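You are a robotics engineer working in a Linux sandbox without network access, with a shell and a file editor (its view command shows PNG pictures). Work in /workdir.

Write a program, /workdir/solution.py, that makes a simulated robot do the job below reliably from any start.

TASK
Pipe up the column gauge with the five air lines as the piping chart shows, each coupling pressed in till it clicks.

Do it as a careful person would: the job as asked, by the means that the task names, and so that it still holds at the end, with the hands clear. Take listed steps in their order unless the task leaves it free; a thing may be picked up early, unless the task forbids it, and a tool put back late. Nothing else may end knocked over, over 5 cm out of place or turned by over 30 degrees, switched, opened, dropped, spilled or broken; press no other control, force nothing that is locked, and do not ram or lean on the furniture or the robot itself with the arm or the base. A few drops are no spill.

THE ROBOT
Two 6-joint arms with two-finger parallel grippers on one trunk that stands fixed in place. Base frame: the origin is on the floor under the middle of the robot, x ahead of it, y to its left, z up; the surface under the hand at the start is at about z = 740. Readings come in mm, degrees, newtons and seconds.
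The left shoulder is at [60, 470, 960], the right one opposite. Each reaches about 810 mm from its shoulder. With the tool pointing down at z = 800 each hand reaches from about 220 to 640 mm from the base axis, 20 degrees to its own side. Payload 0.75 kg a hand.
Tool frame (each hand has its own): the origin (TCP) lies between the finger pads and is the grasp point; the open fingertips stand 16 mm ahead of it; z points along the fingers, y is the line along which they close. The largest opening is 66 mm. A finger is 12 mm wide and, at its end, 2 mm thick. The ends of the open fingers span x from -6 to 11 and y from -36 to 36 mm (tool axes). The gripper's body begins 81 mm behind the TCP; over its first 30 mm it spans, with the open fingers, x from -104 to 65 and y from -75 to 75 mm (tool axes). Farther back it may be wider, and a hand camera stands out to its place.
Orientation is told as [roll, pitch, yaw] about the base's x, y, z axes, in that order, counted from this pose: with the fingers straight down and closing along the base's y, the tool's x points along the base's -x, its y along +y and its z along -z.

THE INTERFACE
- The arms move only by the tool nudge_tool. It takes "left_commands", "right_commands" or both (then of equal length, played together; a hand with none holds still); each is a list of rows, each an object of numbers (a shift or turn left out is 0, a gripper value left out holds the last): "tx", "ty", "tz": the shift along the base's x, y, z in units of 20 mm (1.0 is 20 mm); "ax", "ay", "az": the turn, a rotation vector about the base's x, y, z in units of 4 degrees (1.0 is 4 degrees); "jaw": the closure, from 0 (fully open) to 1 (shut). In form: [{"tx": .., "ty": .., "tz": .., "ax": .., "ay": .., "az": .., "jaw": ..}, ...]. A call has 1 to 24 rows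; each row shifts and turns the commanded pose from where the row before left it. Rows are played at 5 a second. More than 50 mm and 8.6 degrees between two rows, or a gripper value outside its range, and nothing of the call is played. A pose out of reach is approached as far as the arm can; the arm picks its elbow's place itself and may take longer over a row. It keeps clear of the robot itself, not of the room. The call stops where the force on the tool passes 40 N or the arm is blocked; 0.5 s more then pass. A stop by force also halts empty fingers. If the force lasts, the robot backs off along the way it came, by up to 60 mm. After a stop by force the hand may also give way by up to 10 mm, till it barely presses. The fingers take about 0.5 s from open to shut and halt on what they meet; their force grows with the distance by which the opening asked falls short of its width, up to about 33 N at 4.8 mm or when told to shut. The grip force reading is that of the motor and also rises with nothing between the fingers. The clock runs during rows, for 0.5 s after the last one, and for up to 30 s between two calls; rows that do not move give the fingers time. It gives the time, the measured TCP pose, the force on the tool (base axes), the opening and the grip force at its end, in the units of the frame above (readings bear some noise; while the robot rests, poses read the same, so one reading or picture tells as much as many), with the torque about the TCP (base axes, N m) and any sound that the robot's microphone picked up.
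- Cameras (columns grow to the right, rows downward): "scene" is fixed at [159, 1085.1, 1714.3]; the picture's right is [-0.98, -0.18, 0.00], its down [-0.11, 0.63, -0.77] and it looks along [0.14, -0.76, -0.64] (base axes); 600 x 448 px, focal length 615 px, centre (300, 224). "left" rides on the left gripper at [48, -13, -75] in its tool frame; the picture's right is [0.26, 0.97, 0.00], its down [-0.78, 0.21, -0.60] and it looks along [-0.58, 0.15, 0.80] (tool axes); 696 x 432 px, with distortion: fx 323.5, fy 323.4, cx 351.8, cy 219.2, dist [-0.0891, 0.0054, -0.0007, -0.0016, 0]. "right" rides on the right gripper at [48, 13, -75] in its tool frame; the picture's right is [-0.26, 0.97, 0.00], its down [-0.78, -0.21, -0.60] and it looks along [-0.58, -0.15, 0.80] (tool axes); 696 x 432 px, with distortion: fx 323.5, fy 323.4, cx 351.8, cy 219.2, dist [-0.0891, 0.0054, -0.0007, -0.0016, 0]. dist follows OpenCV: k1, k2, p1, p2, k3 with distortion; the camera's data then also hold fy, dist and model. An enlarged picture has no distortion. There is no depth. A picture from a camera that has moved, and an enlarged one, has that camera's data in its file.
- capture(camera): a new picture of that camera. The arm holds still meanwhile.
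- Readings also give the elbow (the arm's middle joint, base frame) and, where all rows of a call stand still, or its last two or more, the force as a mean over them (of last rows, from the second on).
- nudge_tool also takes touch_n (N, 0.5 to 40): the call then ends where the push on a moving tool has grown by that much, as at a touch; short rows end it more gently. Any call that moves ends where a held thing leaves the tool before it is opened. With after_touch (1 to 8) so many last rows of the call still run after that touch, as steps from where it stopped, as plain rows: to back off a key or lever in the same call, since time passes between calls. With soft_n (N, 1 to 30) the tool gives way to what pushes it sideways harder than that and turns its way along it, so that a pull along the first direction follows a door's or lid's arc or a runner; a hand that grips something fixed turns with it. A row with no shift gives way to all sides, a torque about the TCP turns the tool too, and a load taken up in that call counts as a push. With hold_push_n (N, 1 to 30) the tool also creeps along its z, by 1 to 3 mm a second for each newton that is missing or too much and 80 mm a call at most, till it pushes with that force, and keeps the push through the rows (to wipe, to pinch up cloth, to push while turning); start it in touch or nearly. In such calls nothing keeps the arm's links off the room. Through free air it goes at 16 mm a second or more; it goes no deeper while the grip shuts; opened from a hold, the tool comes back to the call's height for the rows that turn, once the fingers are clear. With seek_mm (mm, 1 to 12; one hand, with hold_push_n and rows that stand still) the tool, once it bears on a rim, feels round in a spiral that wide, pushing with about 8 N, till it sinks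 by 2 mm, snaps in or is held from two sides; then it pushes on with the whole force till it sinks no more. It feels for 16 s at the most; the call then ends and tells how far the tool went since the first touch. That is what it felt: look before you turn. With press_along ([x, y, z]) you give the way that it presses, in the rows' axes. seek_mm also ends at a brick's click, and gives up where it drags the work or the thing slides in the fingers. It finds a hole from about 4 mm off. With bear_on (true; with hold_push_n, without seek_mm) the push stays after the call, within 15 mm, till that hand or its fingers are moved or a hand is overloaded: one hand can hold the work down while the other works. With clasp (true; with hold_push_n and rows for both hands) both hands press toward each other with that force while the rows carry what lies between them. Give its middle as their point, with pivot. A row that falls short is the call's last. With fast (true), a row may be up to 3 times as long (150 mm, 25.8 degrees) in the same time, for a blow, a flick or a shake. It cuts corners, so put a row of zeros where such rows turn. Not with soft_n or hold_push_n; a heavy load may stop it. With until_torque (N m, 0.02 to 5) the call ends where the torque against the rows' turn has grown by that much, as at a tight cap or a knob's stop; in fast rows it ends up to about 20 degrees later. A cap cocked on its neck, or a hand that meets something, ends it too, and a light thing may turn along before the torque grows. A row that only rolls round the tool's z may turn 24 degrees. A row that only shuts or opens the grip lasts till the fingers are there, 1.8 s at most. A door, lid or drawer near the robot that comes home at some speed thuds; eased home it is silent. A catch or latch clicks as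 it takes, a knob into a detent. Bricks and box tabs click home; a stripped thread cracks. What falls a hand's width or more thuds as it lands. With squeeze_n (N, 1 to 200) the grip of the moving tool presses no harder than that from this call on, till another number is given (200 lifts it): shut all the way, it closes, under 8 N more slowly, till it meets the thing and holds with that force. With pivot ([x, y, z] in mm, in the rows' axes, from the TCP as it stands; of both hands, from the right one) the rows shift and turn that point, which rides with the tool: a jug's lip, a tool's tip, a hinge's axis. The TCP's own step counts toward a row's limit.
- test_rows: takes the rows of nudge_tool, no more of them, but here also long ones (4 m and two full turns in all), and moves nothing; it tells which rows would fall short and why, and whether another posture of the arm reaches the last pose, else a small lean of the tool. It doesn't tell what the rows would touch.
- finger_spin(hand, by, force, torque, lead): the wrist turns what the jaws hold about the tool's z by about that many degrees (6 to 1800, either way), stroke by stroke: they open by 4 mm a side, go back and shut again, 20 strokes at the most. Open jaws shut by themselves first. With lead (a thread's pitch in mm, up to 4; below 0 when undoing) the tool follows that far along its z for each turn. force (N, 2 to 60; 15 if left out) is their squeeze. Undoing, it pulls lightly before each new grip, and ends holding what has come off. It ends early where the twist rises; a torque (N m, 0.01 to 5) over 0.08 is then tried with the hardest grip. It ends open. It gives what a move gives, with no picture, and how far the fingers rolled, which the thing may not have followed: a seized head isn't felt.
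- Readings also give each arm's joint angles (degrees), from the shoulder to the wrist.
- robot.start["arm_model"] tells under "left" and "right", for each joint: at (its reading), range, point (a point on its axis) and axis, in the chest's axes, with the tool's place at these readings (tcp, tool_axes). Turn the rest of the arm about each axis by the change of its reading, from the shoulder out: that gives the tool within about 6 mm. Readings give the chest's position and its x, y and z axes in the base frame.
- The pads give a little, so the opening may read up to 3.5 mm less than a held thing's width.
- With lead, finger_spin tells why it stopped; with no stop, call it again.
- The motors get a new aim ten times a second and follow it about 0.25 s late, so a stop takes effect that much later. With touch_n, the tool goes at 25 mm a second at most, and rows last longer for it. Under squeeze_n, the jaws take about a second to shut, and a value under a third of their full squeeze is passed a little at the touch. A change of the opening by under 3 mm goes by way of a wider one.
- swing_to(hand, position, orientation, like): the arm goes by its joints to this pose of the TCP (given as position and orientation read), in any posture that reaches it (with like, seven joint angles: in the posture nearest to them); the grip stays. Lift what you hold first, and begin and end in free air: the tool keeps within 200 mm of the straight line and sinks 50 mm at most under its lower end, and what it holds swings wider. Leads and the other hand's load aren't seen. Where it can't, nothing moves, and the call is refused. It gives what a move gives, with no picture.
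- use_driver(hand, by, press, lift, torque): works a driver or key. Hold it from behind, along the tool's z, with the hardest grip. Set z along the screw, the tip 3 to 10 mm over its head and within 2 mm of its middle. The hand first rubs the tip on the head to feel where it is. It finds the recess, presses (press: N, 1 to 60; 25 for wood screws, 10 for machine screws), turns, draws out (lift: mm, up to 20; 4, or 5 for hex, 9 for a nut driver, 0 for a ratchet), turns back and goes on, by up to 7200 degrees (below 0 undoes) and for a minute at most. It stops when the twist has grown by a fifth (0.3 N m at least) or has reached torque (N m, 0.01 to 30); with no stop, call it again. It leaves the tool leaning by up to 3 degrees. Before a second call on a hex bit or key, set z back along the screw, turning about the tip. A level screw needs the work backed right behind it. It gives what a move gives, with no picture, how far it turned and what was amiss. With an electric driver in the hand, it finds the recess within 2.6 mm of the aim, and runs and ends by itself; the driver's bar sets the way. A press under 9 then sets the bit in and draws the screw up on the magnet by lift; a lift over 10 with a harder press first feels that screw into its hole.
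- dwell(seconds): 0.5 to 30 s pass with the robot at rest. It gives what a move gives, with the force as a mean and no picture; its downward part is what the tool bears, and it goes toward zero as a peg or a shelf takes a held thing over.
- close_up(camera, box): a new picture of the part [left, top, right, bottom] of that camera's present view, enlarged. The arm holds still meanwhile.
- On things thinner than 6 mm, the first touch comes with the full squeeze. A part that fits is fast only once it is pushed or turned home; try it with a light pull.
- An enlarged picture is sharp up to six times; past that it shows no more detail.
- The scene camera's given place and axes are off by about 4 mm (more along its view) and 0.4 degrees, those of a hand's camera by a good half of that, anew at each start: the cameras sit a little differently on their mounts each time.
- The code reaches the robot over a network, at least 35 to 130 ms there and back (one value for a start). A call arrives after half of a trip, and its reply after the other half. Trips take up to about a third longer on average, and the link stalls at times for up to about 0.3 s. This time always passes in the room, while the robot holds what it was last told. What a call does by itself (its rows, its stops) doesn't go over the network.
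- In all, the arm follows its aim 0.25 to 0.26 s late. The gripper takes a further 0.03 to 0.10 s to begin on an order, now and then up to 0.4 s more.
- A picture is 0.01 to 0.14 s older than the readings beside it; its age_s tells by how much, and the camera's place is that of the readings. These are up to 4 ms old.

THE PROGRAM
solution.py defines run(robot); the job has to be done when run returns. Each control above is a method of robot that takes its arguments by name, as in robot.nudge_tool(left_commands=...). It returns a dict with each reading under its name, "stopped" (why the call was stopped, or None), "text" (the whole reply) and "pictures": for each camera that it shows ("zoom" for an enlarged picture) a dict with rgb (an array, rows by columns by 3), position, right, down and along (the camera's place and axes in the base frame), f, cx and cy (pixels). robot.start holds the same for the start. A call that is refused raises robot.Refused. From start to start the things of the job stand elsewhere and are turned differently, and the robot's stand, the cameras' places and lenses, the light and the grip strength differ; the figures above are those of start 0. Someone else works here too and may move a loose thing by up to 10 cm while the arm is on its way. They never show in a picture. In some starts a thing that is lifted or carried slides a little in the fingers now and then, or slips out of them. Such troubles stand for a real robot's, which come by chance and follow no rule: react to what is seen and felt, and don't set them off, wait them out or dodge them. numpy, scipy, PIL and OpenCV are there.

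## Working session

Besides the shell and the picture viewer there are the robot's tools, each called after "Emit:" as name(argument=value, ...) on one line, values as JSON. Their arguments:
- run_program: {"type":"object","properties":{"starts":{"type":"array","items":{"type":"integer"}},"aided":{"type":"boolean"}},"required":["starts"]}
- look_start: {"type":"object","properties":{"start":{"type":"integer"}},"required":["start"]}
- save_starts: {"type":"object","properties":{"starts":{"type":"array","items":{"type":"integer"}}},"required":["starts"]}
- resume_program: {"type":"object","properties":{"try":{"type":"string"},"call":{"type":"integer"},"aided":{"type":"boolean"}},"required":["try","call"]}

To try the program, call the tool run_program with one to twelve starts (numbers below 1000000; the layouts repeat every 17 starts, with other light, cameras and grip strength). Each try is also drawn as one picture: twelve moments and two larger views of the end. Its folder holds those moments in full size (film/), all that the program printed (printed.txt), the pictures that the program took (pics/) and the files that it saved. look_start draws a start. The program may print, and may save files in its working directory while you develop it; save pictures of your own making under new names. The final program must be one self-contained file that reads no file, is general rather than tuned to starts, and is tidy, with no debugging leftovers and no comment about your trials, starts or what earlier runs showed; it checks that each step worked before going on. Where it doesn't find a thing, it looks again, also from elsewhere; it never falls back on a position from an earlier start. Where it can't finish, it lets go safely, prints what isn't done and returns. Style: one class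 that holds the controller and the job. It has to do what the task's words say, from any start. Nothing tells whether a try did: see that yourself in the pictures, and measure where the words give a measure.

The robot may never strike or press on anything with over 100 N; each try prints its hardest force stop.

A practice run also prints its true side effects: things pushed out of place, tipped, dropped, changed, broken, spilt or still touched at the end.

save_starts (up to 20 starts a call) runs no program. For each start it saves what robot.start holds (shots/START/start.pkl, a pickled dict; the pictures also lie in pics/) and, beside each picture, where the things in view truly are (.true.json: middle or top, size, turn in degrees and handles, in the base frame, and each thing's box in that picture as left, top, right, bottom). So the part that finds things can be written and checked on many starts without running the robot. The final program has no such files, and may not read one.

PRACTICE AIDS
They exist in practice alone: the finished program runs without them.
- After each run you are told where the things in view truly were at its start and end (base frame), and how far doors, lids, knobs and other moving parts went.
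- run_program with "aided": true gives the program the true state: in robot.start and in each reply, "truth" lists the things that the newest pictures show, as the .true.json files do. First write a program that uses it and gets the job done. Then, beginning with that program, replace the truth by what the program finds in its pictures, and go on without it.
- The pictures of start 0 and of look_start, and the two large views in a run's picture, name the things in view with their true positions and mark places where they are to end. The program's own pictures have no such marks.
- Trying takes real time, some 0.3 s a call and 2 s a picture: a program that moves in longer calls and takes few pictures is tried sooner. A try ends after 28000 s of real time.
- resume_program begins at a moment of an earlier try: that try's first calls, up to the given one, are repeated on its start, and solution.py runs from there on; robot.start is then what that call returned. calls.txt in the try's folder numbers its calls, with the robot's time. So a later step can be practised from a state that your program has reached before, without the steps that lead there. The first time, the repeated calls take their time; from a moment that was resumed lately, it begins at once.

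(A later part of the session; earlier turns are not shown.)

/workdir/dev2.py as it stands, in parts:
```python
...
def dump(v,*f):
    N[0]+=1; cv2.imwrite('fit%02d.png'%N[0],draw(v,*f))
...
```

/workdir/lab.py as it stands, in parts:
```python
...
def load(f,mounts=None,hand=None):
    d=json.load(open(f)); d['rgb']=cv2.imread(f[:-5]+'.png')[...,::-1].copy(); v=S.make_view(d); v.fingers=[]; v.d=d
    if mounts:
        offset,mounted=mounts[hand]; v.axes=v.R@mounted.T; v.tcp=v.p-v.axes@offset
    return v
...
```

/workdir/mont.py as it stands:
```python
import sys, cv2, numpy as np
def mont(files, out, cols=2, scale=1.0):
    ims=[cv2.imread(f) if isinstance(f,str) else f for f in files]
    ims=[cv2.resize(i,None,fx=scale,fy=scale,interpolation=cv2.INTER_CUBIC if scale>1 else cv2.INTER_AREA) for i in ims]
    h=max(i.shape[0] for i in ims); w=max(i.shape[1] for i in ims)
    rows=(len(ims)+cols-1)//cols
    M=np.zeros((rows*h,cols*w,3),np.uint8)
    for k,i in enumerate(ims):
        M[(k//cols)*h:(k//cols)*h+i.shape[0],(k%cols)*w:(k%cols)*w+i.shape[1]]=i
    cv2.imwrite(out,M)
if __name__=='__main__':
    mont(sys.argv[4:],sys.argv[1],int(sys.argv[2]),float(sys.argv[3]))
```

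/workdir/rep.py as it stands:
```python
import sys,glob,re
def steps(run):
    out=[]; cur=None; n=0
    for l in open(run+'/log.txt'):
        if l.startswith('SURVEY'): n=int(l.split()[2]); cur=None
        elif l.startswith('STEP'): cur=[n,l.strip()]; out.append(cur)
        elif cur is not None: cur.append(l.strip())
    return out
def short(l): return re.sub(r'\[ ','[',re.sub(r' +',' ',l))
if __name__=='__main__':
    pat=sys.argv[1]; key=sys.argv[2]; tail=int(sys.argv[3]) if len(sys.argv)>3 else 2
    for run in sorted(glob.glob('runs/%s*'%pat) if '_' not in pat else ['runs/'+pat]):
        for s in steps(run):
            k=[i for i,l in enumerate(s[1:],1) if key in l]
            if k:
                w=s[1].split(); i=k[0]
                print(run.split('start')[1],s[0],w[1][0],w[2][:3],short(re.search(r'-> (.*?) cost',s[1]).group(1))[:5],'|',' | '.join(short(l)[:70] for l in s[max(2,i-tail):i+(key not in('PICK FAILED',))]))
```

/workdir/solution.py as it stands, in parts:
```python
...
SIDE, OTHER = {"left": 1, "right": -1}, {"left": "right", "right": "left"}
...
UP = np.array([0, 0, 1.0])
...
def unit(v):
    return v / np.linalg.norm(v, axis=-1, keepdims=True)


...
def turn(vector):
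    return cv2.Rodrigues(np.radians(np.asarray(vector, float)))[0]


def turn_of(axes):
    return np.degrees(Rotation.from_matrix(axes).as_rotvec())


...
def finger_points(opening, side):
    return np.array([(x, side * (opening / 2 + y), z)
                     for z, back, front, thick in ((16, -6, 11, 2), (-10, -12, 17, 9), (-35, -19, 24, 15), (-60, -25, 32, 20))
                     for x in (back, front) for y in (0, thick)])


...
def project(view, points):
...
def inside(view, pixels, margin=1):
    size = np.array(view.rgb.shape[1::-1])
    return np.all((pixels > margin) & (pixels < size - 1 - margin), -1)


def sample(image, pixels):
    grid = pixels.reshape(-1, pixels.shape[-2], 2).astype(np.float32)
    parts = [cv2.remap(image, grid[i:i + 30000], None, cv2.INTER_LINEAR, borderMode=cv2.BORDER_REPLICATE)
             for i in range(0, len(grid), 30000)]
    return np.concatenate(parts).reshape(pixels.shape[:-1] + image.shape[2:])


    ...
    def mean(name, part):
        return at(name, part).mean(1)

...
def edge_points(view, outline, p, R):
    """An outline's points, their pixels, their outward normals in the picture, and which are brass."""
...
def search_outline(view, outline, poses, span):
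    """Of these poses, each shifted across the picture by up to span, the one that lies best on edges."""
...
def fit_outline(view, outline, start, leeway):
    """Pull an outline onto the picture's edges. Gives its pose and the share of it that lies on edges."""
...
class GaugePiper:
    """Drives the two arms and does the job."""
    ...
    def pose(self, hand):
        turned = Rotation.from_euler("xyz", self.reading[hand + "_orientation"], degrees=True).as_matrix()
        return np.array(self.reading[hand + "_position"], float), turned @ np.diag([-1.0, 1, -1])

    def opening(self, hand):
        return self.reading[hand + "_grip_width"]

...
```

```bash
cd /workdir && cat > fc0.py <<'E'
import pickle,glob,numpy as np,cv2
from solution import *
from mont import mont
class Rb: pass
ims=[]
for s in (0,104,205,215,211,103):
    r=Rb(); r.start=pickle.load(open('shots/%d/start.pkl'%s,'rb')); me=GaugePiper(r)
    for h in SIDE: print(s,h,me.mount[h][0],turn_of(me.mount[h][1]),me.lens[h].f,me.lens[h].c,me.lens[h].dist,me.opening(h))
r=Rb(); r.start=pickle.load(open('shots/215/start.pkl','rb')); me=GaugePiper(r)
im=me.lens['left'].rgb[...,::-1].copy()
im=cv2.resize((255*(im/255.)**0.6).astype(np.uint8),None,fx=2.2,fy=2.2,interpolation=cv2.INTER_CUBIC)
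tcp,axes=me.pose('left')
for side in (1,-1):
    for u in project(me.lens['left'],tcp+finger_points(66,side)@axes.T): cv2.circle(im,tuple(((u+.5)*2.2).astype(int).tolist()),3,(0,0,255),-1)
cv2.imwrite('v/m.jpg',im)
E
python3 fc0.py
```

```text
0 left [ 48.5 -12.5 -75.6] [-31.1 -23.9  72.4] [323.5 323.4] [351.3 218.7] [-0.1  0.  -0.  -0.   0. ] 66.0
0 right [ 47.5  13.6 -75.8] [-25.7 -33.3 100.7] [323.5 323.4] [351.3 218.7] [-0.1  0.  -0.  -0.   0. ] 66.1
104 left [ 48.2 -12.2 -75.7] [-31.1 -24.1  72.3] [323.5 323.4] [351.3 218.7] [-0.1  0.  -0.  -0.   0. ] 66.1
104 right [ 47.4  13.3 -75.5] [-25.7 -33.5 100.7] [323.5 323.4] [351.3 218.7] [-0.1  0.  -0.  -0.   0. ] 66.0
205 left [ 48.2 -12.3 -75.3] [-31.2 -23.9  72.5] [323.5 323.4] [351.3 218.7] [-0.1  0.  -0.  -0.   0. ] 66.3
205 right [ 46.9  13.3 -75.6] [-25.7 -33.3 100.9] [323.5 323.4] [351.3 218.7] [-0.1  0.  -0.  -0.   0. ] 65.8
215 left [ 48.3 -13.1 -75.3] [-31.1 -23.9  72.5] [323.5 323.4] [351.3 218.7] [-0.1  0.  -0.  -0.   0. ] 66.0
215 right [ 48.5  13.1 -75.5] [-25.5 -33.4 100.8] [323.5 323.4] [351.3 218.7] [-0.1  0.  -0.  -0.   0. ] 66.0
211 left [ 47.7 -13.7 -75.6] [-31.1 -24.   72.4] [323.5 323.4] [351.3 218.7] [-0.1  0.  -0.  -0.   0. ] 65.7
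211 right [ 48.5  12.4 -75.9] [-25.6 -33.4 100.7] [323.5 323.4] [351.3 218.7] [-0.1  0.  -0.  -0.   0. ] 66.0
103 left [ 47.3 -12.2 -75.3] [-31.1 -23.9  72.4] [323.5 323.4] [351.3 218.7] [-0.1  0.  -0.  -0.   0. ] 66.1
103 right [ 47.4  12.1 -75.8] [-25.7 -33.3 100.8] [323.5 323.4] [351.3 218.7] [-0.1  0.  -0.  -0.   0. ] 65.8
```

View /workdir/v/m.jpg

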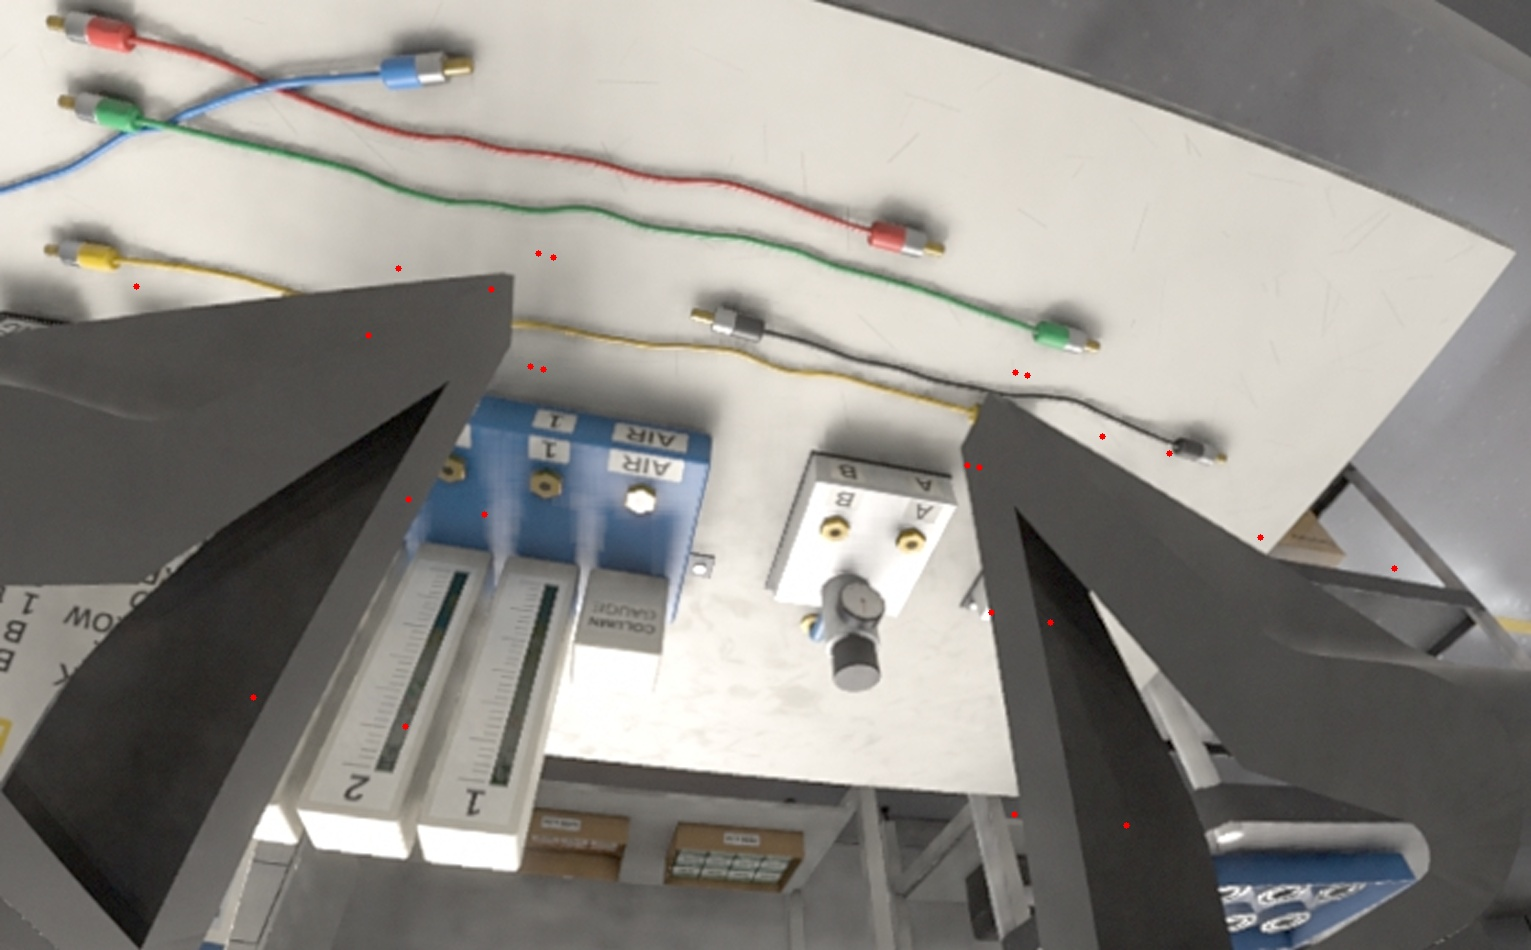

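```bash
cd /workdir && cat > fc1.py <<'E'
import pickle,glob,numpy as np,cv2,re
from solution import *
import solution
solution.dbg_fit=lambda *a:None
from rep import steps
np.set_printoptions(precision=2,suppress=True)
class Rb: pass
D=[]
for d in sorted(glob.glob('shots/*')):
    r=Rb(); r.start=pickle.load(open(d+'/start.pkl','rb')); me=GaugePiper(r)
    for h in SIDE: D.append(SimpleNamespace(s=int(d[6:]),h=h,view=me.lens[h],pose=me.pose(h),mount=me.mount[h]))
def lines(m,g=33):
    xa,xb,zt,gy,xa2,xb2,yb,yb2=m; out=[]
    for s in (1,-1):
        A,B=np.array([xa,s*(g+gy),zt]),np.array([xb,s*(g+gy),zt])
        out+=[(A,B,UP),(A,np.array([xa2,s*(g+gy),-24]),np.array([-1.,0,0])),(B+[0,s*yb,0],np.array([xb2,s*(g+gy+yb2),-14]),np.array([1.,0,0]))]
    return out
def outline_of(m):
    cs=[]
    for a,b,o in lines(m):
        pts=np.linspace(a,b,26)[2:-2]; cs.append((pts,o+0*pts,False))
    return lambda eye:cs
if __name__=='__main__':
  m=np.array([-6,6,16,0,-14,14,2,10.])
  for it in range(4):
    ol=outline_of(m); obs=[]
    for d in D:
        tcp,axes=d.pose
        if it==0 or d.fit.share<.6 or it==2:
            poses=[(tcp+k*unit(tcp-d.view.p),axes) for k in (-6,-4,-2,0,2,4,6)]
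            start=search_outline(d.view,ol,poses,8)
        else: start=(d.fit.p,axes)
        d.fit=fit_outline(d.view,ol,start,(10,10,10,.3,.3,.3))
        pts,px,n,_=edge_points(d.view,ol,d.fit.p,d.fit.R)
        off=np.arange(-(12 if it<2 else 4),(12 if it<2 else 4)+.1,.25)
        g=cv2.GaussianBlur(d.view.rgb.astype(np.float32).mean(2),(0,0),.7)
        prof=sample(g,px[:,None]+off[:,None]*n[:,None]); st=prof[:,4:]-prof[:,:-4]; i=st.argmax(1)
        ok=(st.max(1)>15)&inside(d.view,px,3)
        obs.append((px+n*off[2:-2][i][:,None],n,ok))
    def res(x,k):
        d=D[k]; ol=outline_of(x[:8]); pts=np.concatenate([c[0] for c in ol(0)]); e=x[8:]
        u=project(d.view,d.pose[0]+d.pose[1]@e[:3]+pts@(d.pose[1]@turn(e[3:])).T); g,n,ok=obs[k]
        return np.sum((u-g)*n,1)*ok
    E=np.array([np.r_[(d.fit.p-d.pose[0])@d.pose[1],0,0,0] for d in D])
    for gn in range(6):
        N=8+6*len(D); H=np.zeros((N,N)); b=np.zeros(N); R=[]
        for k in range(len(D)):
            x=np.r_[m,E[k]]; r=res(x,k); J=np.array([(res(x+1e-3*e,k)-r)/1e-3 for e in np.eye(14)]); w=1/(1+(r/max(.5,3-gn))**2)**2/.5**2
            idx=np.r_[0:8,8+6*k:14+6*k]; H[np.ix_(idx,idx)]+=(J*w)@J.T; b[idx]+=J@(w*r); R.append(np.median(np.abs(r[obs[k][2]])))
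            p=np.array([2.5]*3+[.3]*3)**-2.; H[idx[8:],idx[8:]]+=p; b[idx[8:]]+=p*E[k]
        H[range(8),range(8)]+=1e-2
        dx=-np.linalg.solve(H,b); m=m+dx[:8]; E+=dx[8:].reshape(-1,6)
    print(it,m,'res',np.median(R),np.max(R),'mean',E.mean(0),'sd',E.std(0),'share',np.sort([d.fit.share for d in D])[[0,3,10,50]])
  pickle.dump(m,open('v/fm.pkl','wb'))
  for d,e in zip(D,E):
    ds=glob.glob('runs/0[23]?_start%d'%d.s); H=[]
    for s in (s for q in ds if q[5:8] in('023','026','030') for s in steps(q)):
        t=[l for l in s[2:] if l.strip().startswith('held')]
        if t and s[1].split()[1]==d.h:
            v=[float(x) for x in re.findall(r'-?\d+\.?\d*',t[0])]
            if v[0]>.55: H.append([v[2], -0.545*v[1]+0.84*v[3]])
    if H: print(d.s,d.h,e[:3],'%.2f'%d.fit.share,'y,n left:',np.median(H,0)-[e[1],-0.545*e[0]+.84*e[2]])
E
time python3 fc1.py
```

```text
0 [-0.44  9.28 14.35 -0.53 -8.38 15.52  1.53 12.17] res 0.2072757547949366 3.081764087620169 mean [ 0.    0.32 -0.07 -0.   -0.    0.03] sd [1.89 1.81 2.57 0.2  0.11 0.22] share [0.36 0.47 0.58 0.65]
1 [-1.71  8.71 16.96  0.53 -9.94 15.74 -0.25 10.56] res 0.19459468622043596 2.1921277039183202 mean [ 0.    0.26 -0.15 -0.03  0.01  0.02] sd [2.   1.51 2.65 0.3  0.15 0.24] share [0.23 0.27 0.38 0.44]
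2 [-1.35  9.02 16.14  0.28 -9.54 15.73 -0.31 10.62] res 0.18246715355638024 0.3739543787235479 mean [ 0.    0.26 -0.09 -0.01  0.    0.01] sd [1.99 1.53 2.35 0.29 0.13 0.24] share [0.69 0.77 0.83 0.87]
3 [-1.49  8.9  16.35  0.36 -9.68 15.63 -0.18 10.91] res 0.17961420949087828 0.35210275865767765 mean [ 0.    0.26 -0.09 -0.01  0.    0.01] sd [1.99 1.53 2.34 0.28 0.13 0.23] share [0.71 0.8  0.83 0.87]
10 left [-0.15 -0.59  0.23] 0.90 y,n left: [0.09 7.72]
10 right [ 0.97  2.37 -1.3 ] 0.85 y,n left: [-0.17  9.06]
102 left [ 0.28 -0.56 -2.14] 0.85 y,n left: [0.16 7.67]
102 right [ 2.9   2.52 -1.22] 0.83 y,n left: [-0.07  8.69]
103 left [-2.03  0.85  6.47] 0.86 y,n left: [0.15 9.65]
103 right [0.39 1.5  0.42] 0.84 y,n left: [-0.1   8.95]
104 left [ 0.71 -0.77  0.57] 0.91 y,n left: [-0.13  8.03]
104 right [-2.83  0.98  1.43] 0.80 y,n left: [-0.28  9.24]
105 left [ 3.44 -1.89 -1.79] 0.92 y,n left: [-0.01  8.16]
105 right [0.77 2.52 0.37] 0.88 y,n left: [-0.12  7.98]
106 left [-1.7   0.93  0.66] 0.90 y,n left: [0.07 7.83]
106 right [ 0.95  1.32 -1.24] 0.86 y,n left: [-0.12  8.23]
107 left [ 1.12  1.69 -2.87] 0.89 y,n left: [0.31 8.95]
107 right [-3.32  1.9  -1.44] 0.89 y,n left: [-0.25  8.08]
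108 left [ 1.08  1.43 -0.11] 0.86 y,n left: [0.17 8.09]
108 right [ 0.4   0.97 -3.18] 0.87 y,n left: [-0.17  7.9 ]
109 left [-0.14 -1.16  1.85] 0.92 y,n left: [0.06 8.06]
109 right [ 2.28  0.34 -2.37] 0.87 y,n left: [-0.19  7.92]
110 left [-3.34 -0.06  1.99] 0.87 y,n left: [0.06 8.07]
110 right [-1.31  0.86 -0.45] 0.89 y,n left: [-0.06  7.72]
111 left [-2.37 -1.91  2.68] 0.90 y,n left: [0.11 9.84]
111 right [ 0.81 -0.96 -0.25] 0.88 y,n left: [-0.24  7.93]
112 left [-1.07 -0.09  0.07] 0.88 y,n left: [-0.11  8.25]
112 right [ 0.84 -0.19  2.35] 0.86 y,n left: [-0.11  8.57]
114 left [ 2.31 -0.73 -2.06] 0.92 y,n left: [0.23 8.64]
114 right [-0.27  1.39  1.47] 0.87 y,n left: [-0.19  7.99]
13 left [ 1.17 -0.14 -0.99] 0.87 y,n left: [0.04 7.57]
13 right [-0.86 -0.65 -0.02] 0.85 y,n left: [-0.15  8.71]
14 left [ 3.04 -2.42 -0.26] 0.87 y,n left: [0.22 9.37]
14 right [ 1.63  1.27 -2.46] 0.83 y,n left: [-0.17  9.62]
15 left [-4.52  2.26  3.37] 0.81 y,n left: [0.09 7.45]
15 right [-3.56  0.23 -2.04] 0.87 y,n left: [-0.23  7.68]
16 left [0.28 1.49 4.48] 0.89 y,n left: [0.21 8.06]
16 right [ 4.2   2.06 -3.01] 0.88 y,n left: [-0.16  9.42]
204 left [-1.66  1.03  3.31] 0.87 y,n left: [0.27 9.23]
204 right [1.31 0.76 2.94] 0.87 y,n left: [-0.11  8.07]
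205 left [ 0.44  0.42 -1.42] 0.86 y,n left: [0.13 8.33]
205 right [-0.19  1.28  2.69] 0.84 y,n left: [-0.18  9.5 ]
206 left [ 4.97  0.56 -6.92] 0.86 y,n left: [ 0.79 13.9 ]
206 right [ 0.41  0.37 -3.93] 0.78 y,n left: [-0.27  9.2 ]
207 left [-0.44 -2.97 -0.23] 0.89 y,n left: [0.27 8.44]
207 right [ 0.09 -0.37 -0.48] 0.83 y,n left: [-0.13  9.01]
208 left [ 0.64 -1.86  0.57] 0.89 y,n left: [0.06 7.52]
208 right [-0.76  2.12  1.32] 0.85 y,n left: [-0.12  8.64]
209 left [-1.47 -2.27 -0.88] 0.87 y,n left: [0.07 8.65]
209 right [-2.3   0.49  2.85] 0.82 y,n left: [-0.14  7.87]
210 left [-2.28  0.83 -0.6 ] 0.91 y,n left: [0.07 8.6 ]
210 right [ 1.95  0.43 -1.79] 0.89 y,n left: [-0.23  9.07]
211 left [ 1.86 -3.44 -3.83] 0.89 y,n left: [0.09 8.83]
211 right [2.2  0.01 3.06] 0.80 y,n left: [0.59 5.53]
212 left [-2.46  0.28  0.75] 0.89 y,n left: [0.02 7.95]
212 right [ 1.    1.26 -3.07] 0.89 y,n left: [-0.16  9.74]
213 left [-0.78  1.37  0.02] 0.85 y,n left: [0.13 8.16]
213 right [ 0.26 -0.   -0.96] 0.86 y,n left: [-0.1   9.16]
214 left [-3.05  1.99  4.37] 0.88 y,n left: [0.21 8.17]
214 right [ 2.37 -0.35  0.63] 0.90 y,n left: [-0.15  7.7 ]
215 left [-0.19 -3.97 -2.64] 0.86 y,n left: [0.07 8.69]
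215 right [ 3.57  2.88 -4.32] 0.87 y,n left: [0.02 9.56]
22 left [ 4.26  2.29 -1.38] 0.89 y,n left: [0.31 8.49]
22 right [0.22 3.1  0.34] 0.87 y,n left: [-0.1   7.82]
26 left [ 2.43 -0.76 -3.43] 0.90 y,n left: [0.16 8.82]
26 right [-1.74  0.95  2.4 ] 0.80 y,n left: [-0.05  8.36]
35 left [ 1.56 -1.9   2.31] 0.87 y,n left: [0.1  8.88]
35 right [ 1.15 -0.59 -0.64] 0.83 y,n left: [-0.31  7.99]
36 left [-1.32  0.62 -1.11] 0.85 y,n left: [0.93 9.78]
36 right [ 2.86 -0.64  1.72] 0.80 y,n left: [-0.26  8.91]
37 left [-0.41  0.75  2.15] 0.88 y,n left: [0.15 8.04]
37 right [ 0.41  3.   -0.46] 0.89 y,n left: [0.   8.74]
45 left [-3.25 -0.38  0.78] 0.85 y,n left: [-0.22  7.18]
45 right [-1.48 -0.    2.38] 0.84 y,n left: [-0.15  8.66]
46 left [-2.91 -1.78  1.24] 0.89 y,n left: [0.08 8.03]
46 right [-0.15  1.98 -0.07] 0.89 y,n left: [-0.08  8.2 ]
real	0m34.666s
user	0m32.326s
sys	0m2.015s
```

```bash
cd /workdir && cat > fc2.py <<'E'
from fc1 import *
from mont import mont
m=pickle.load(open('v/fm.pkl','rb')); ol=outline_of(m); ims=[]
for d in D:
    if (d.s,d.h) in ((206,'left'),(211,'right'),(36,'left'),(206,'right')):
        tcp,axes=d.pose
        for ks in ((-9,-7,-5),(-3,-1,1),(3,5,7)):
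            f=fit_outline(d.view,ol,search_outline(d.view,ol,[(tcp+k*unit(tcp-d.view.p),axes) for k in ks],8),(10,10,10,.3,.3,.3))
            print(d.s,d.h,ks,(f.p-tcp)@axes,turn_of(axes.T@f.R),f.share)
            if ks[0]==-9 or f.share>best.share: best=f
        im=(255*(d.view.rgb[...,::-1]/255.)**0.6).astype(np.uint8)
        for u,g in zip(best.pixels,best.good): cv2.circle(im,tuple((u*16).astype(int).tolist()),16,(0,255,0) if g else (0,0,255),-1,cv2.LINE_AA,4)
        ims.append(im)
mont(ims,'v/m.jpg',2,1.1)
E
python3 fc2.py; grep -h "held" runs/030_start206/log.txt | head -20;  grep -h "held" runs/030_start211/log.txt | head -20
```

```text
206 left (-9, -7, -5) [ 4.66  1.24 -5.95] [-0.32  0.05  0.22] 0.8484848484848485
206 left (-3, -1, 1) [1.32 4.89 2.14] [-0.05  0.08 -0.01] 0.4318181818181818
206 left (3, 5, 7) [1.32 4.9  2.15] [-0.05  0.08 -0.01] 0.4318181818181818
206 right (-9, -7, -5) [ 0.39  0.37 -4.05] [ 0.35 -0.03 -0.35] 0.7954545454545454
206 right (-3, -1, 1) [ 0.39  0.37 -4.05] [ 0.35 -0.03 -0.35] 0.7954545454545454
206 right (3, 5, 7) [-2.21  1.8   3.35] [-0.13 -0.11  0.29] 0.5681818181818182
211 right (-9, -7, -5) [ 6.04  3.92 -6.76] [-0.09  0.03  0.04] 0.5151515151515151
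211 right (-3, -1, 1) [2.95 0.74 1.77] [-0.17  0.01  0.25] 0.6893939393939394
211 right (3, 5, 7) [ 0.81 -1.52  6.56] [-0.16  0.04  0.01] 0.5378787878787878
36 left (-9, -7, -5) [ 1.  -2.2 -6.8] [ 0.   -0.01  0.01] 0.4393939393939394
36 left (-3, -1, 1) [-1.78  1.34  0.18] [-0.08 -0.08  0.35] 0.8409090909090909
36 left (3, 5, 7) [-1.78  1.34  0.18] [-0.08 -0.08  0.35] 0.8409090909090909
   held 0.71 [11.   0.2 13.8] [ 0.2 54.4 -0.1]
   held 0.63 [11.3  0.3 13.3] [-0.4 54.8  0.2]
   held 0.65 [10.5 -0.5 19. ] [-0.1 58.3  0.1]
   held 0.63 [11.7  0.2 15.5] [-0.  56.2  0. ]
   held 0.70 [ 8.8  0.2 11.5] [ 0.5 59.4 -0.3]
   held 0.59 [10.7  1.5 12.9] [-0.1 56.5  0. ]
   held 0.54 [10.7  1.2 12.4] [-0.  57.3  0. ]
   held 0.74 [11.3  0.1 14.3] [ 0.4 55.8 -0.2]
   held 0.69 [11.8  0.3 13.2] [-0.2 55.6  0.1]
   held 0.63 [10.1  2.1 16.6] [-0.1 59.2  0. ]
   held 0.63 [ 5.6  1.7 13.7] [ 0.1 40.7 -0. ]
   held 0.63 [ 9.   1.8 13. ] [ 0.1 60.7 -0. ]
   held 0.52 [ 8.9  1.8 12.3] [-0.7 59.1  0.3]
   held 0.45 [ 7.8  2.5 17.2] [-1.1 40.6  0.5]
   held 0.43 [ 7.9  2.5 16.8] [-0.9 40.1  0.4]
   held 0.58 [10.4  1.1 10.1] [ 0.3 53.4 -0.2]
   held 0.61 [11.8  1.3 11.4] [-0.2 54.4  0.1]
   held 0.58 [11.1  1.5 12.9] [ 1.2 53.7 -0.6]
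   held 0.59 [10.7  1.2 13.8] [-0.2 53.3  0.1]
   held 0.52 [10.1  1.2 14.8] [ 1.1 53.1 -0.4]
   held 0.70 [ 9.  -3.3 15.4] [ 0.3 59.8 -0.1]
   held 0.82 [ 9.4  0.6 13.4] [-0.  55.3  0. ]
   held 0.65 [ 9.1  0.6 13.5] [-0.4 53.3  0.2]
   held 0.61 [ 7.1 -3.6  8. ] [ 0.1 54.  -0. ]
   held 0.64 [ 9.3 -3.3 10.5] [-0.3 54.5  0.2]
   held 0.60 [ 8.8 -3.4 12.2] [-0.2 56.6  0.1]
   held 0.71 [ 6.6  0.5 12.5] [ 0.  55.2 -0. ]
   held 0.82 [ 9.6  0.7 13.4] [-0.3 58.2  0.1]
   held 0.78 [ 8.6  0.5 14. ] [ 0.7 53.6 -0.3]
   held 0.58 [ 9.7  0.6 13.6] [-0.2 54.5  0.1]
   held 0.86 [ 7.9  0.6 13.5] [-0.6 54.3  0.3]
   held 0.67 [10.2  0.7 14.3] [-0.6 56.5  0.3]
```

View /workdir/v/m.jpg

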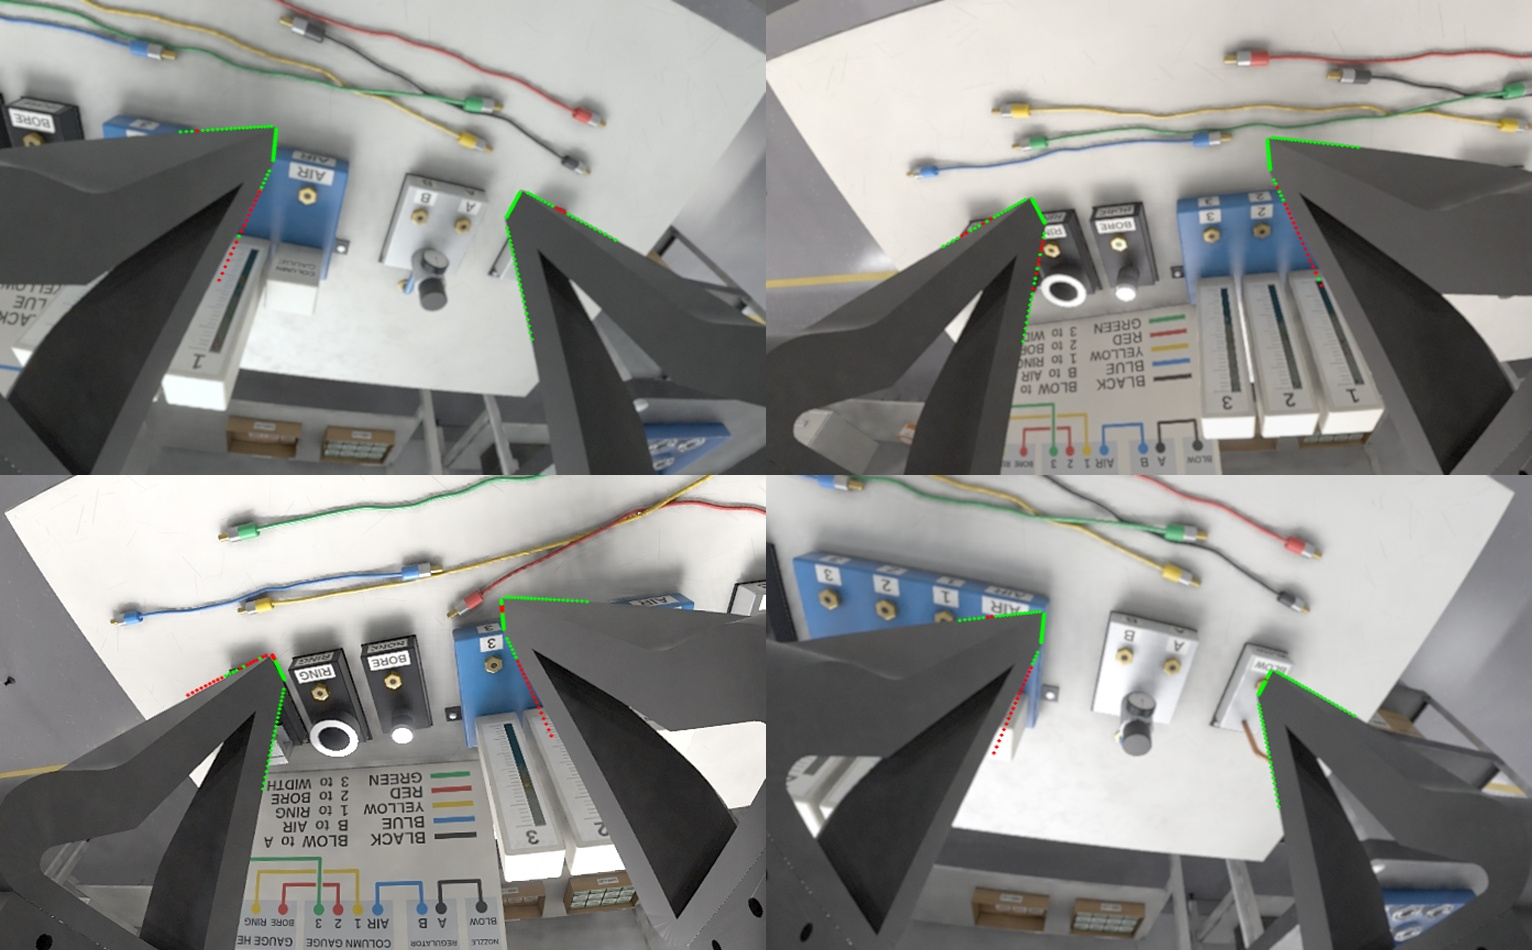

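```bash
cd /workdir && python3 - <<'E'
s=open('fc1.py').read()
s=s.replace("xa,xb,zt,gy,xa2,xb2,yb,yb2=m","xa,xb,zt,gy,xa2,xb2,yb,yb2,ya2,zb=m").replace("np.array([xa2,s*(g+gy),-24])","np.array([xa2,s*(g+gy+ya2),-24])").replace("np.array([xb,s*(g+gy),zt])","np.array([xb,s*(g+gy),zt+zb])")
s=s.replace("m=np.array([-6,6,16,0,-14,14,2,10.])","m=np.array([-1.5,8.9,16.3,0.3,-9.7,15.6,0,10.9,0,0])")
s=s.replace("x[:8]","x[:10]").replace("e=x[8:]","e=x[10:]").replace("N=8+6","N=10+6").replace("np.eye(14)","np.eye(16)").replace("np.r_[0:8,8+6*k:14+6*k]","np.r_[0:10,10+6*k:16+6*k]").replace("idx[8:]","idx[10:]").replace("range(8),range(8)","range(10),range(10)").replace("dx[:8]","dx[:10]").replace("dx[8:]","dx[10:]")
s=s.replace("max(.5,3-gn)","max(.5,6-1.5*gn)").replace("for gn in range(6)","for gn in range(7)")
s=s.replace("""            start=search_outline(d.view,ol,poses,8)
""","""            start=max((fit_outline(d.view,ol,search_outline(d.view,ol,[(tcp+k*unit(tcp-d.view.p),axes)],8),(10,10,10,.3,.3,.3)) for k in range(-9,10,3)),key=lambda f:f.share); start=(start.p,axes)
""")
s=s.replace("if H: print(","if H and (abs(np.median(H,0)[0]-e[1])>.3 or abs(np.median(H,0)[1]+0.545*e[0]-.84*e[2]-8.4)>1.5): print(")
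open('fc1.py','w').write(s)
E
time python3 fc1.py
```

```text
0 [ -0.22   9.12  13.53  -0.68 -12.84  14.82   3.34  14.71   3.2   -0.09] res 0.17410698395626825 0.6218769424922754 mean [ 0.    0.27 -0.05  0.01 -0.    0.01] sd [2.04 1.63 2.33 0.12 0.12 0.12] share [0.66 0.78 0.81 0.87]
1 [ -0.09   9.24  13.29  -0.77 -13.08  15.01   3.24  14.12   3.5   -0.08] res 0.1817280053904805 0.5458885325704359 mean [ 0.    0.27 -0.04  0.   -0.    0.  ] sd [2.03 1.64 2.33 0.13 0.12 0.13] share [0.71 0.9  0.92 0.97]
2 [ -0.22   9.16  13.49  -0.67 -13.27  14.98   3.2   14.11   3.54  -0.06] res 0.16843977767123175 0.4962892256299287 mean [ 0.    0.29 -0.04  0.   -0.    0.01] sd [2.03 1.6  2.25 0.12 0.12 0.11] share [0.73 0.91 0.92 0.97]
3 [ -0.24   9.14  13.55  -0.65 -13.34  14.97   3.19  14.16   3.55  -0.06] res 0.1693520892797518 0.5093673627882717 mean [-0.    0.29 -0.04  0.   -0.    0.01] sd [2.03 1.6  2.25 0.13 0.12 0.12] share [0.74 0.91 0.92 0.97]
10 left [-0.16 -0.8   0.25] 0.98 y,n left: [0.3 7.7]
10 right [ 0.96  2.52 -1.26] 0.95 y,n left: [-0.32  9.01]
102 left [ 0.25 -0.72 -2.1 ] 0.92 y,n left: [0.32 7.62]
102 right [ 2.9   2.83 -1.09] 0.95 y,n left: [-0.38  8.58]
103 left [-1.97  0.5   6.34] 0.99 y,n left: [0.5  9.78]
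103 right [0.39 1.81 0.47] 0.95 y,n left: [-0.41  8.91]
104 right [-2.88  1.22  1.3 ] 0.89 y,n left: [-0.52  9.32]
105 right [0.79 2.74 0.37] 0.96 y,n left: [-0.34  8.  ]
106 left [-1.69  0.67  0.53] 0.98 y,n left: [0.33 7.94]
106 right [ 0.96  1.53 -1.21] 0.92 y,n left: [-0.33  8.2 ]
107 left [ 1.11  1.51 -2.84] 0.97 y,n left: [0.49 8.91]
107 right [-3.38  2.1  -1.39] 0.98 y,n left: [-0.45  8.  ]
108 left [ 1.07  1.12 -0.04] 0.98 y,n left: [0.48 8.03]
108 right [ 0.37  1.2  -3.06] 0.97 y,n left: [-0.4   7.78]
109 left [-0.14 -1.44  1.85] 0.98 y,n left: [0.34 8.06]
109 right [ 2.32  0.54 -2.34] 0.95 y,n left: [-0.39  7.92]
110 left [-3.37 -0.33  1.96] 0.98 y,n left: [0.33 8.08]
110 right [-1.34  1.15 -0.41] 0.97 y,n left: [-0.35  7.67]
111 left [-2.38 -2.2   2.62] 0.99 y,n left: [0.4  9.89]
111 right [ 0.85 -0.76 -0.35] 0.94 y,n left: [-0.44  8.04]
112 right [0.93 0.11 2.25] 0.97 y,n left: [-0.41  8.71]
114 left [ 2.33 -0.95 -1.99] 0.97 y,n left: [0.45 8.59]
114 right [-0.22  1.65  1.4 ] 0.97 y,n left: [-0.45  8.08]
13 left [ 1.17 -0.44 -0.98] 0.98 y,n left: [0.34 7.56]
13 right [-0.89 -0.27  0.03] 0.97 y,n left: [-0.53  8.65]
14 left [ 3.08 -2.7  -0.11] 0.98 y,n left: [0.5  9.27]
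14 right [ 1.61  1.49 -2.4 ] 0.95 y,n left: [-0.39  9.55]
15 left [-4.53  1.94  3.24] 0.92 y,n left: [0.41 7.55]
15 right [-3.66  0.55 -1.9 ] 0.95 y,n left: [-0.55  7.5 ]
16 left [0.36 1.19 4.37] 1.00 y,n left: [0.51 8.19]
204 left [-1.64  0.72  3.25] 0.99 y,n left: [0.58 9.29]
204 right [1.36 1.07 2.88] 0.98 y,n left: [-0.42  8.15]
205 left [ 0.42  0.17 -1.41] 0.99 y,n left: [0.38 8.31]
205 right [-0.14  1.56  2.65] 0.92 y,n left: [-0.46  9.56]
206 left [ 4.61  0.99 -5.45] 0.96 y,n left: [ 0.36 12.47]
206 right [ 0.35  0.67 -3.79] 0.92 y,n left: [-0.57  9.05]
207 left [-0.46 -3.2  -0.12] 0.95 y,n left: [0.5  8.33]
207 right [ 0.06  0.01 -0.43] 0.93 y,n left: [-0.51  8.96]
208 right [-0.77  2.37  1.32] 0.94 y,n left: [-0.37  8.63]
209 left [-1.51 -2.57 -0.75] 1.00 y,n left: [0.37 8.52]
209 right [-2.26  0.79  2.76] 0.92 y,n left: [-0.44  7.96]
210 left [-2.35  0.52 -0.55] 1.00 y,n left: [0.38 8.51]
210 right [ 1.98  0.56 -1.68] 0.97 y,n left: [-0.36  8.99]
211 right [2.84 0.89 2.69] 0.91 y,n left: [-0.29  6.19]
212 right [ 1.    1.46 -2.93] 0.98 y,n left: [-0.36  9.63]
213 left [-0.78  1.09  0.03] 0.95 y,n left: [0.41 8.16]
214 left [-3.06  1.71  4.23] 1.00 y,n left: [0.49 8.28]
214 right [ 2.44 -0.1   0.55] 0.98 y,n left: [-0.4   7.81]
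215 left [-0.26 -4.23 -2.52] 0.94 y,n left: [0.33 8.55]
22 left [ 4.33  2.08 -1.39] 1.00 y,n left: [0.52 8.54]
26 left [ 2.49 -0.91 -3.38] 0.97 y,n left: [0.31 8.81]
26 right [-1.82  1.2   2.68] 0.91 y,n left: [-0.3   8.08]
35 left [ 1.61 -2.22  2.33] 1.00 y,n left: [0.42 8.9 ]
35 right [ 1.2  -0.35 -0.71] 0.99 y,n left: [-0.55  8.07]
36 left [-1.69  0.94  0.07] 0.98 y,n left: [0.61 8.59]
36 right [ 2.91 -0.31  1.77] 0.90 y,n left: [-0.59  8.89]
37 left [-0.45  0.57  2.24] 0.96 y,n left: [0.33 7.94]
45 right [-1.46  0.26  2.39] 0.98 y,n left: [-0.41  8.67]
46 left [-2.96 -2.01  1.25] 0.98 y,n left: [0.31 7.99]
46 right [-0.12  2.26 -0.06] 0.95 y,n left: [-0.36  8.2 ]
real	1m20.224s
user	1m9.763s
sys	0m10.222s
```

```bash
cd /workdir && python3 - <<'E'
s=open('fc1.py').read()
s=s.replace("m=np.array([-1.5,8.9,16.3,0.3,-9.7,15.6,0,10.9,0,0])","m=np.array([-1.4,8.6,16.6,0.4,-13.3,15,3,14.1,3,0])")
s=s.replace("H[range(10),range(10)]+=1e-2","H[range(10),range(10)]+=1e-2; H[2,2]+=1e7; H[9,9]+=1e7")
s=s.replace("for it in range(4)","for it in range(3)").replace("abs(np.median(H,0)[0]-e[1])>.3","abs(np.median(H,0)[0]-e[1])>.25")
open('fc1.py','w').write(s)
E
time python3 fc1.py
```

```text
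0 [ -1.85   7.84  16.6    0.41 -15.94  14.28   3.27  15.62   3.81  -0.  ] res 0.17523433471999167 0.9551312568735905 mean [-0.    0.28 -0.12  0.02  0.01  0.01] sd [2.1  1.54 2.43 0.12 0.12 0.13] share [0.77 0.84 0.86 0.92]
1 [ -1.85   7.81  16.6    0.42 -16.04  14.28   3.35  15.66   3.84  -0.  ] res 0.1762165184914593 0.9292484688836747 mean [-0.    0.27 -0.11  0.    0.01  0.  ] sd [2.1  1.54 2.44 0.13 0.11 0.13] share [0.7  0.89 0.92 0.97]
2 [ -1.87   7.81  16.6    0.45 -16.04  14.31   3.32  15.5    3.83  -0.  ] res 0.16704680508939804 0.553507335912226 mean [-0.    0.29 -0.09 -0.    0.01  0.01] sd [2.09 1.51 2.32 0.13 0.12 0.12] share [0.76 0.91 0.92 0.97]
104 left [ 0.77 -0.63  0.51] 0.98 y,n left: [-0.27  8.11]
112 left [-1.1   0.11 -0.05] 1.00 y,n left: [-0.31  8.34]
206 left [ 4.79  1.41 -5.83] 0.96 y,n left: [-0.06 12.89]
211 right [2.93 0.6  2.35] 0.92 y,n left: [-0.    6.52]
real	1m21.760s
user	1m9.463s
sys	0m10.338s
```

```bash
cd /workdir && ls runs/030_start211/ | grep -v fit | tr '\n' ' ' | cut -c1-900; ls runs/030_start211/film; python3 mont.py v/m.jpg 1 1.0 runs/030_start211/map522.jpg runs/030_start211/map549.jpg runs/030_start211/map638.jpg runs/030_start211/map1151.jpg; sed -n '540,600p' runs/030_start211/calls.txt | cut -c1-150 | head -50
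```

```text
calls.txt film film.png log.txt lost1009.jpg lost1012.jpg lost1040.jpg lost1043.jpg lost1070.jpg lost1073.jpg lost1097.jpg lost1100.jpg lost1124.jpg lost1128.jpg lost641.jpg lost645.jpg lost671.jpg lost674.jpg lost700.jpg lost704.jpg lost729.jpg lost732.jpg lost756.jpg lost760.jpg lost862.jpg lost865.jpg lost889.jpg lost892.jpg lost920.jpg lost923.jpg lost948.jpg lost951.jpg lost977.jpg lost981.jpg map025.jpg map081.jpg map1006.jpg map1037.jpg map1067.jpg map1094.jpg map1121.jpg map1151.jpg map162.jpg map193.jpg map246.jpg map279.jpg map334.jpg map412.jpg map470.jpg map522.jpg map549.jpg map638.jpg map668.jpg map697.jpg map726.jpg map753.jpg map783.jpg map859.jpg map886.jpg map917.jpg map945.jpg map974.jpg pics printed.txt solution.py state025.pkl state081.pkl state1006.pkl state1037.pkl state1067.pkl state1094.pkl state1121.pkl state1151.pkl state162.pkl state193.pkl state246.pkl state2
00_0s.png
01_50s.png
02_83s.png
03_138s.png
04_193s.png
05_301s.png
06_413s.png
07_598s.png
08_701s.png
09_863s.png
10_1012s.png
11_1223s.png
540 623.4 s nudge_tool
541 623.4 s close_up
542 623.5 s close_up
543 623.6 s close_up
544 623.6 s close_up
545 625.5 s nudge_tool
546 625.5 s close_up
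547 625.6 s close_up
548 625.7 s close_up
549 625.8 s close_up
550 628.5 s nudge_tool
551 632.3 s nudge_tool
552 632.3 s close_up
553 633.3 s nudge_tool
554 634.3 s nudge_tool
555 635.3 s nudge_tool
556 636.0 s nudge_tool
557 636.1 s close_up
558 637.3 s nudge_tool
559 638.1 s nudge_tool
560 638.9 s nudge_tool
561 639.8 s nudge_tool
562 641.0 s nudge_tool
563 642.4 s nudge_tool
564 644.6 s nudge_tool
565 648.6 s nudge_tool
566 651.9 s nudge_tool
567 652.0 s close_up
568 654.2 s nudge_tool
569 654.3 s close_up
570 656.0 s nudge_tool
571 656.7 s nudge_tool
572 656.8 s close_up
573 657.9 s nudge_tool
574 658.7 s nudge_tool
575 659.5 s nudge_tool
576 660.2 s nudge_tool
577 661.0 s nudge_tool
578 661.8 s nudge_tool
579 662.9 s nudge_tool
580 664.3 s nudge_tool
581 665.7 s nudge_tool
582 667.0 s nudge_tool
583 668.4 s nudge_tool
584 669.8 s nudge_tool
585 671.1 s nudge_tool
586 672.5 s nudge_tool
587 682.8 s nudge_tool
588 684.0 s nudge_tool
589 685.4 s nudge_tool
```

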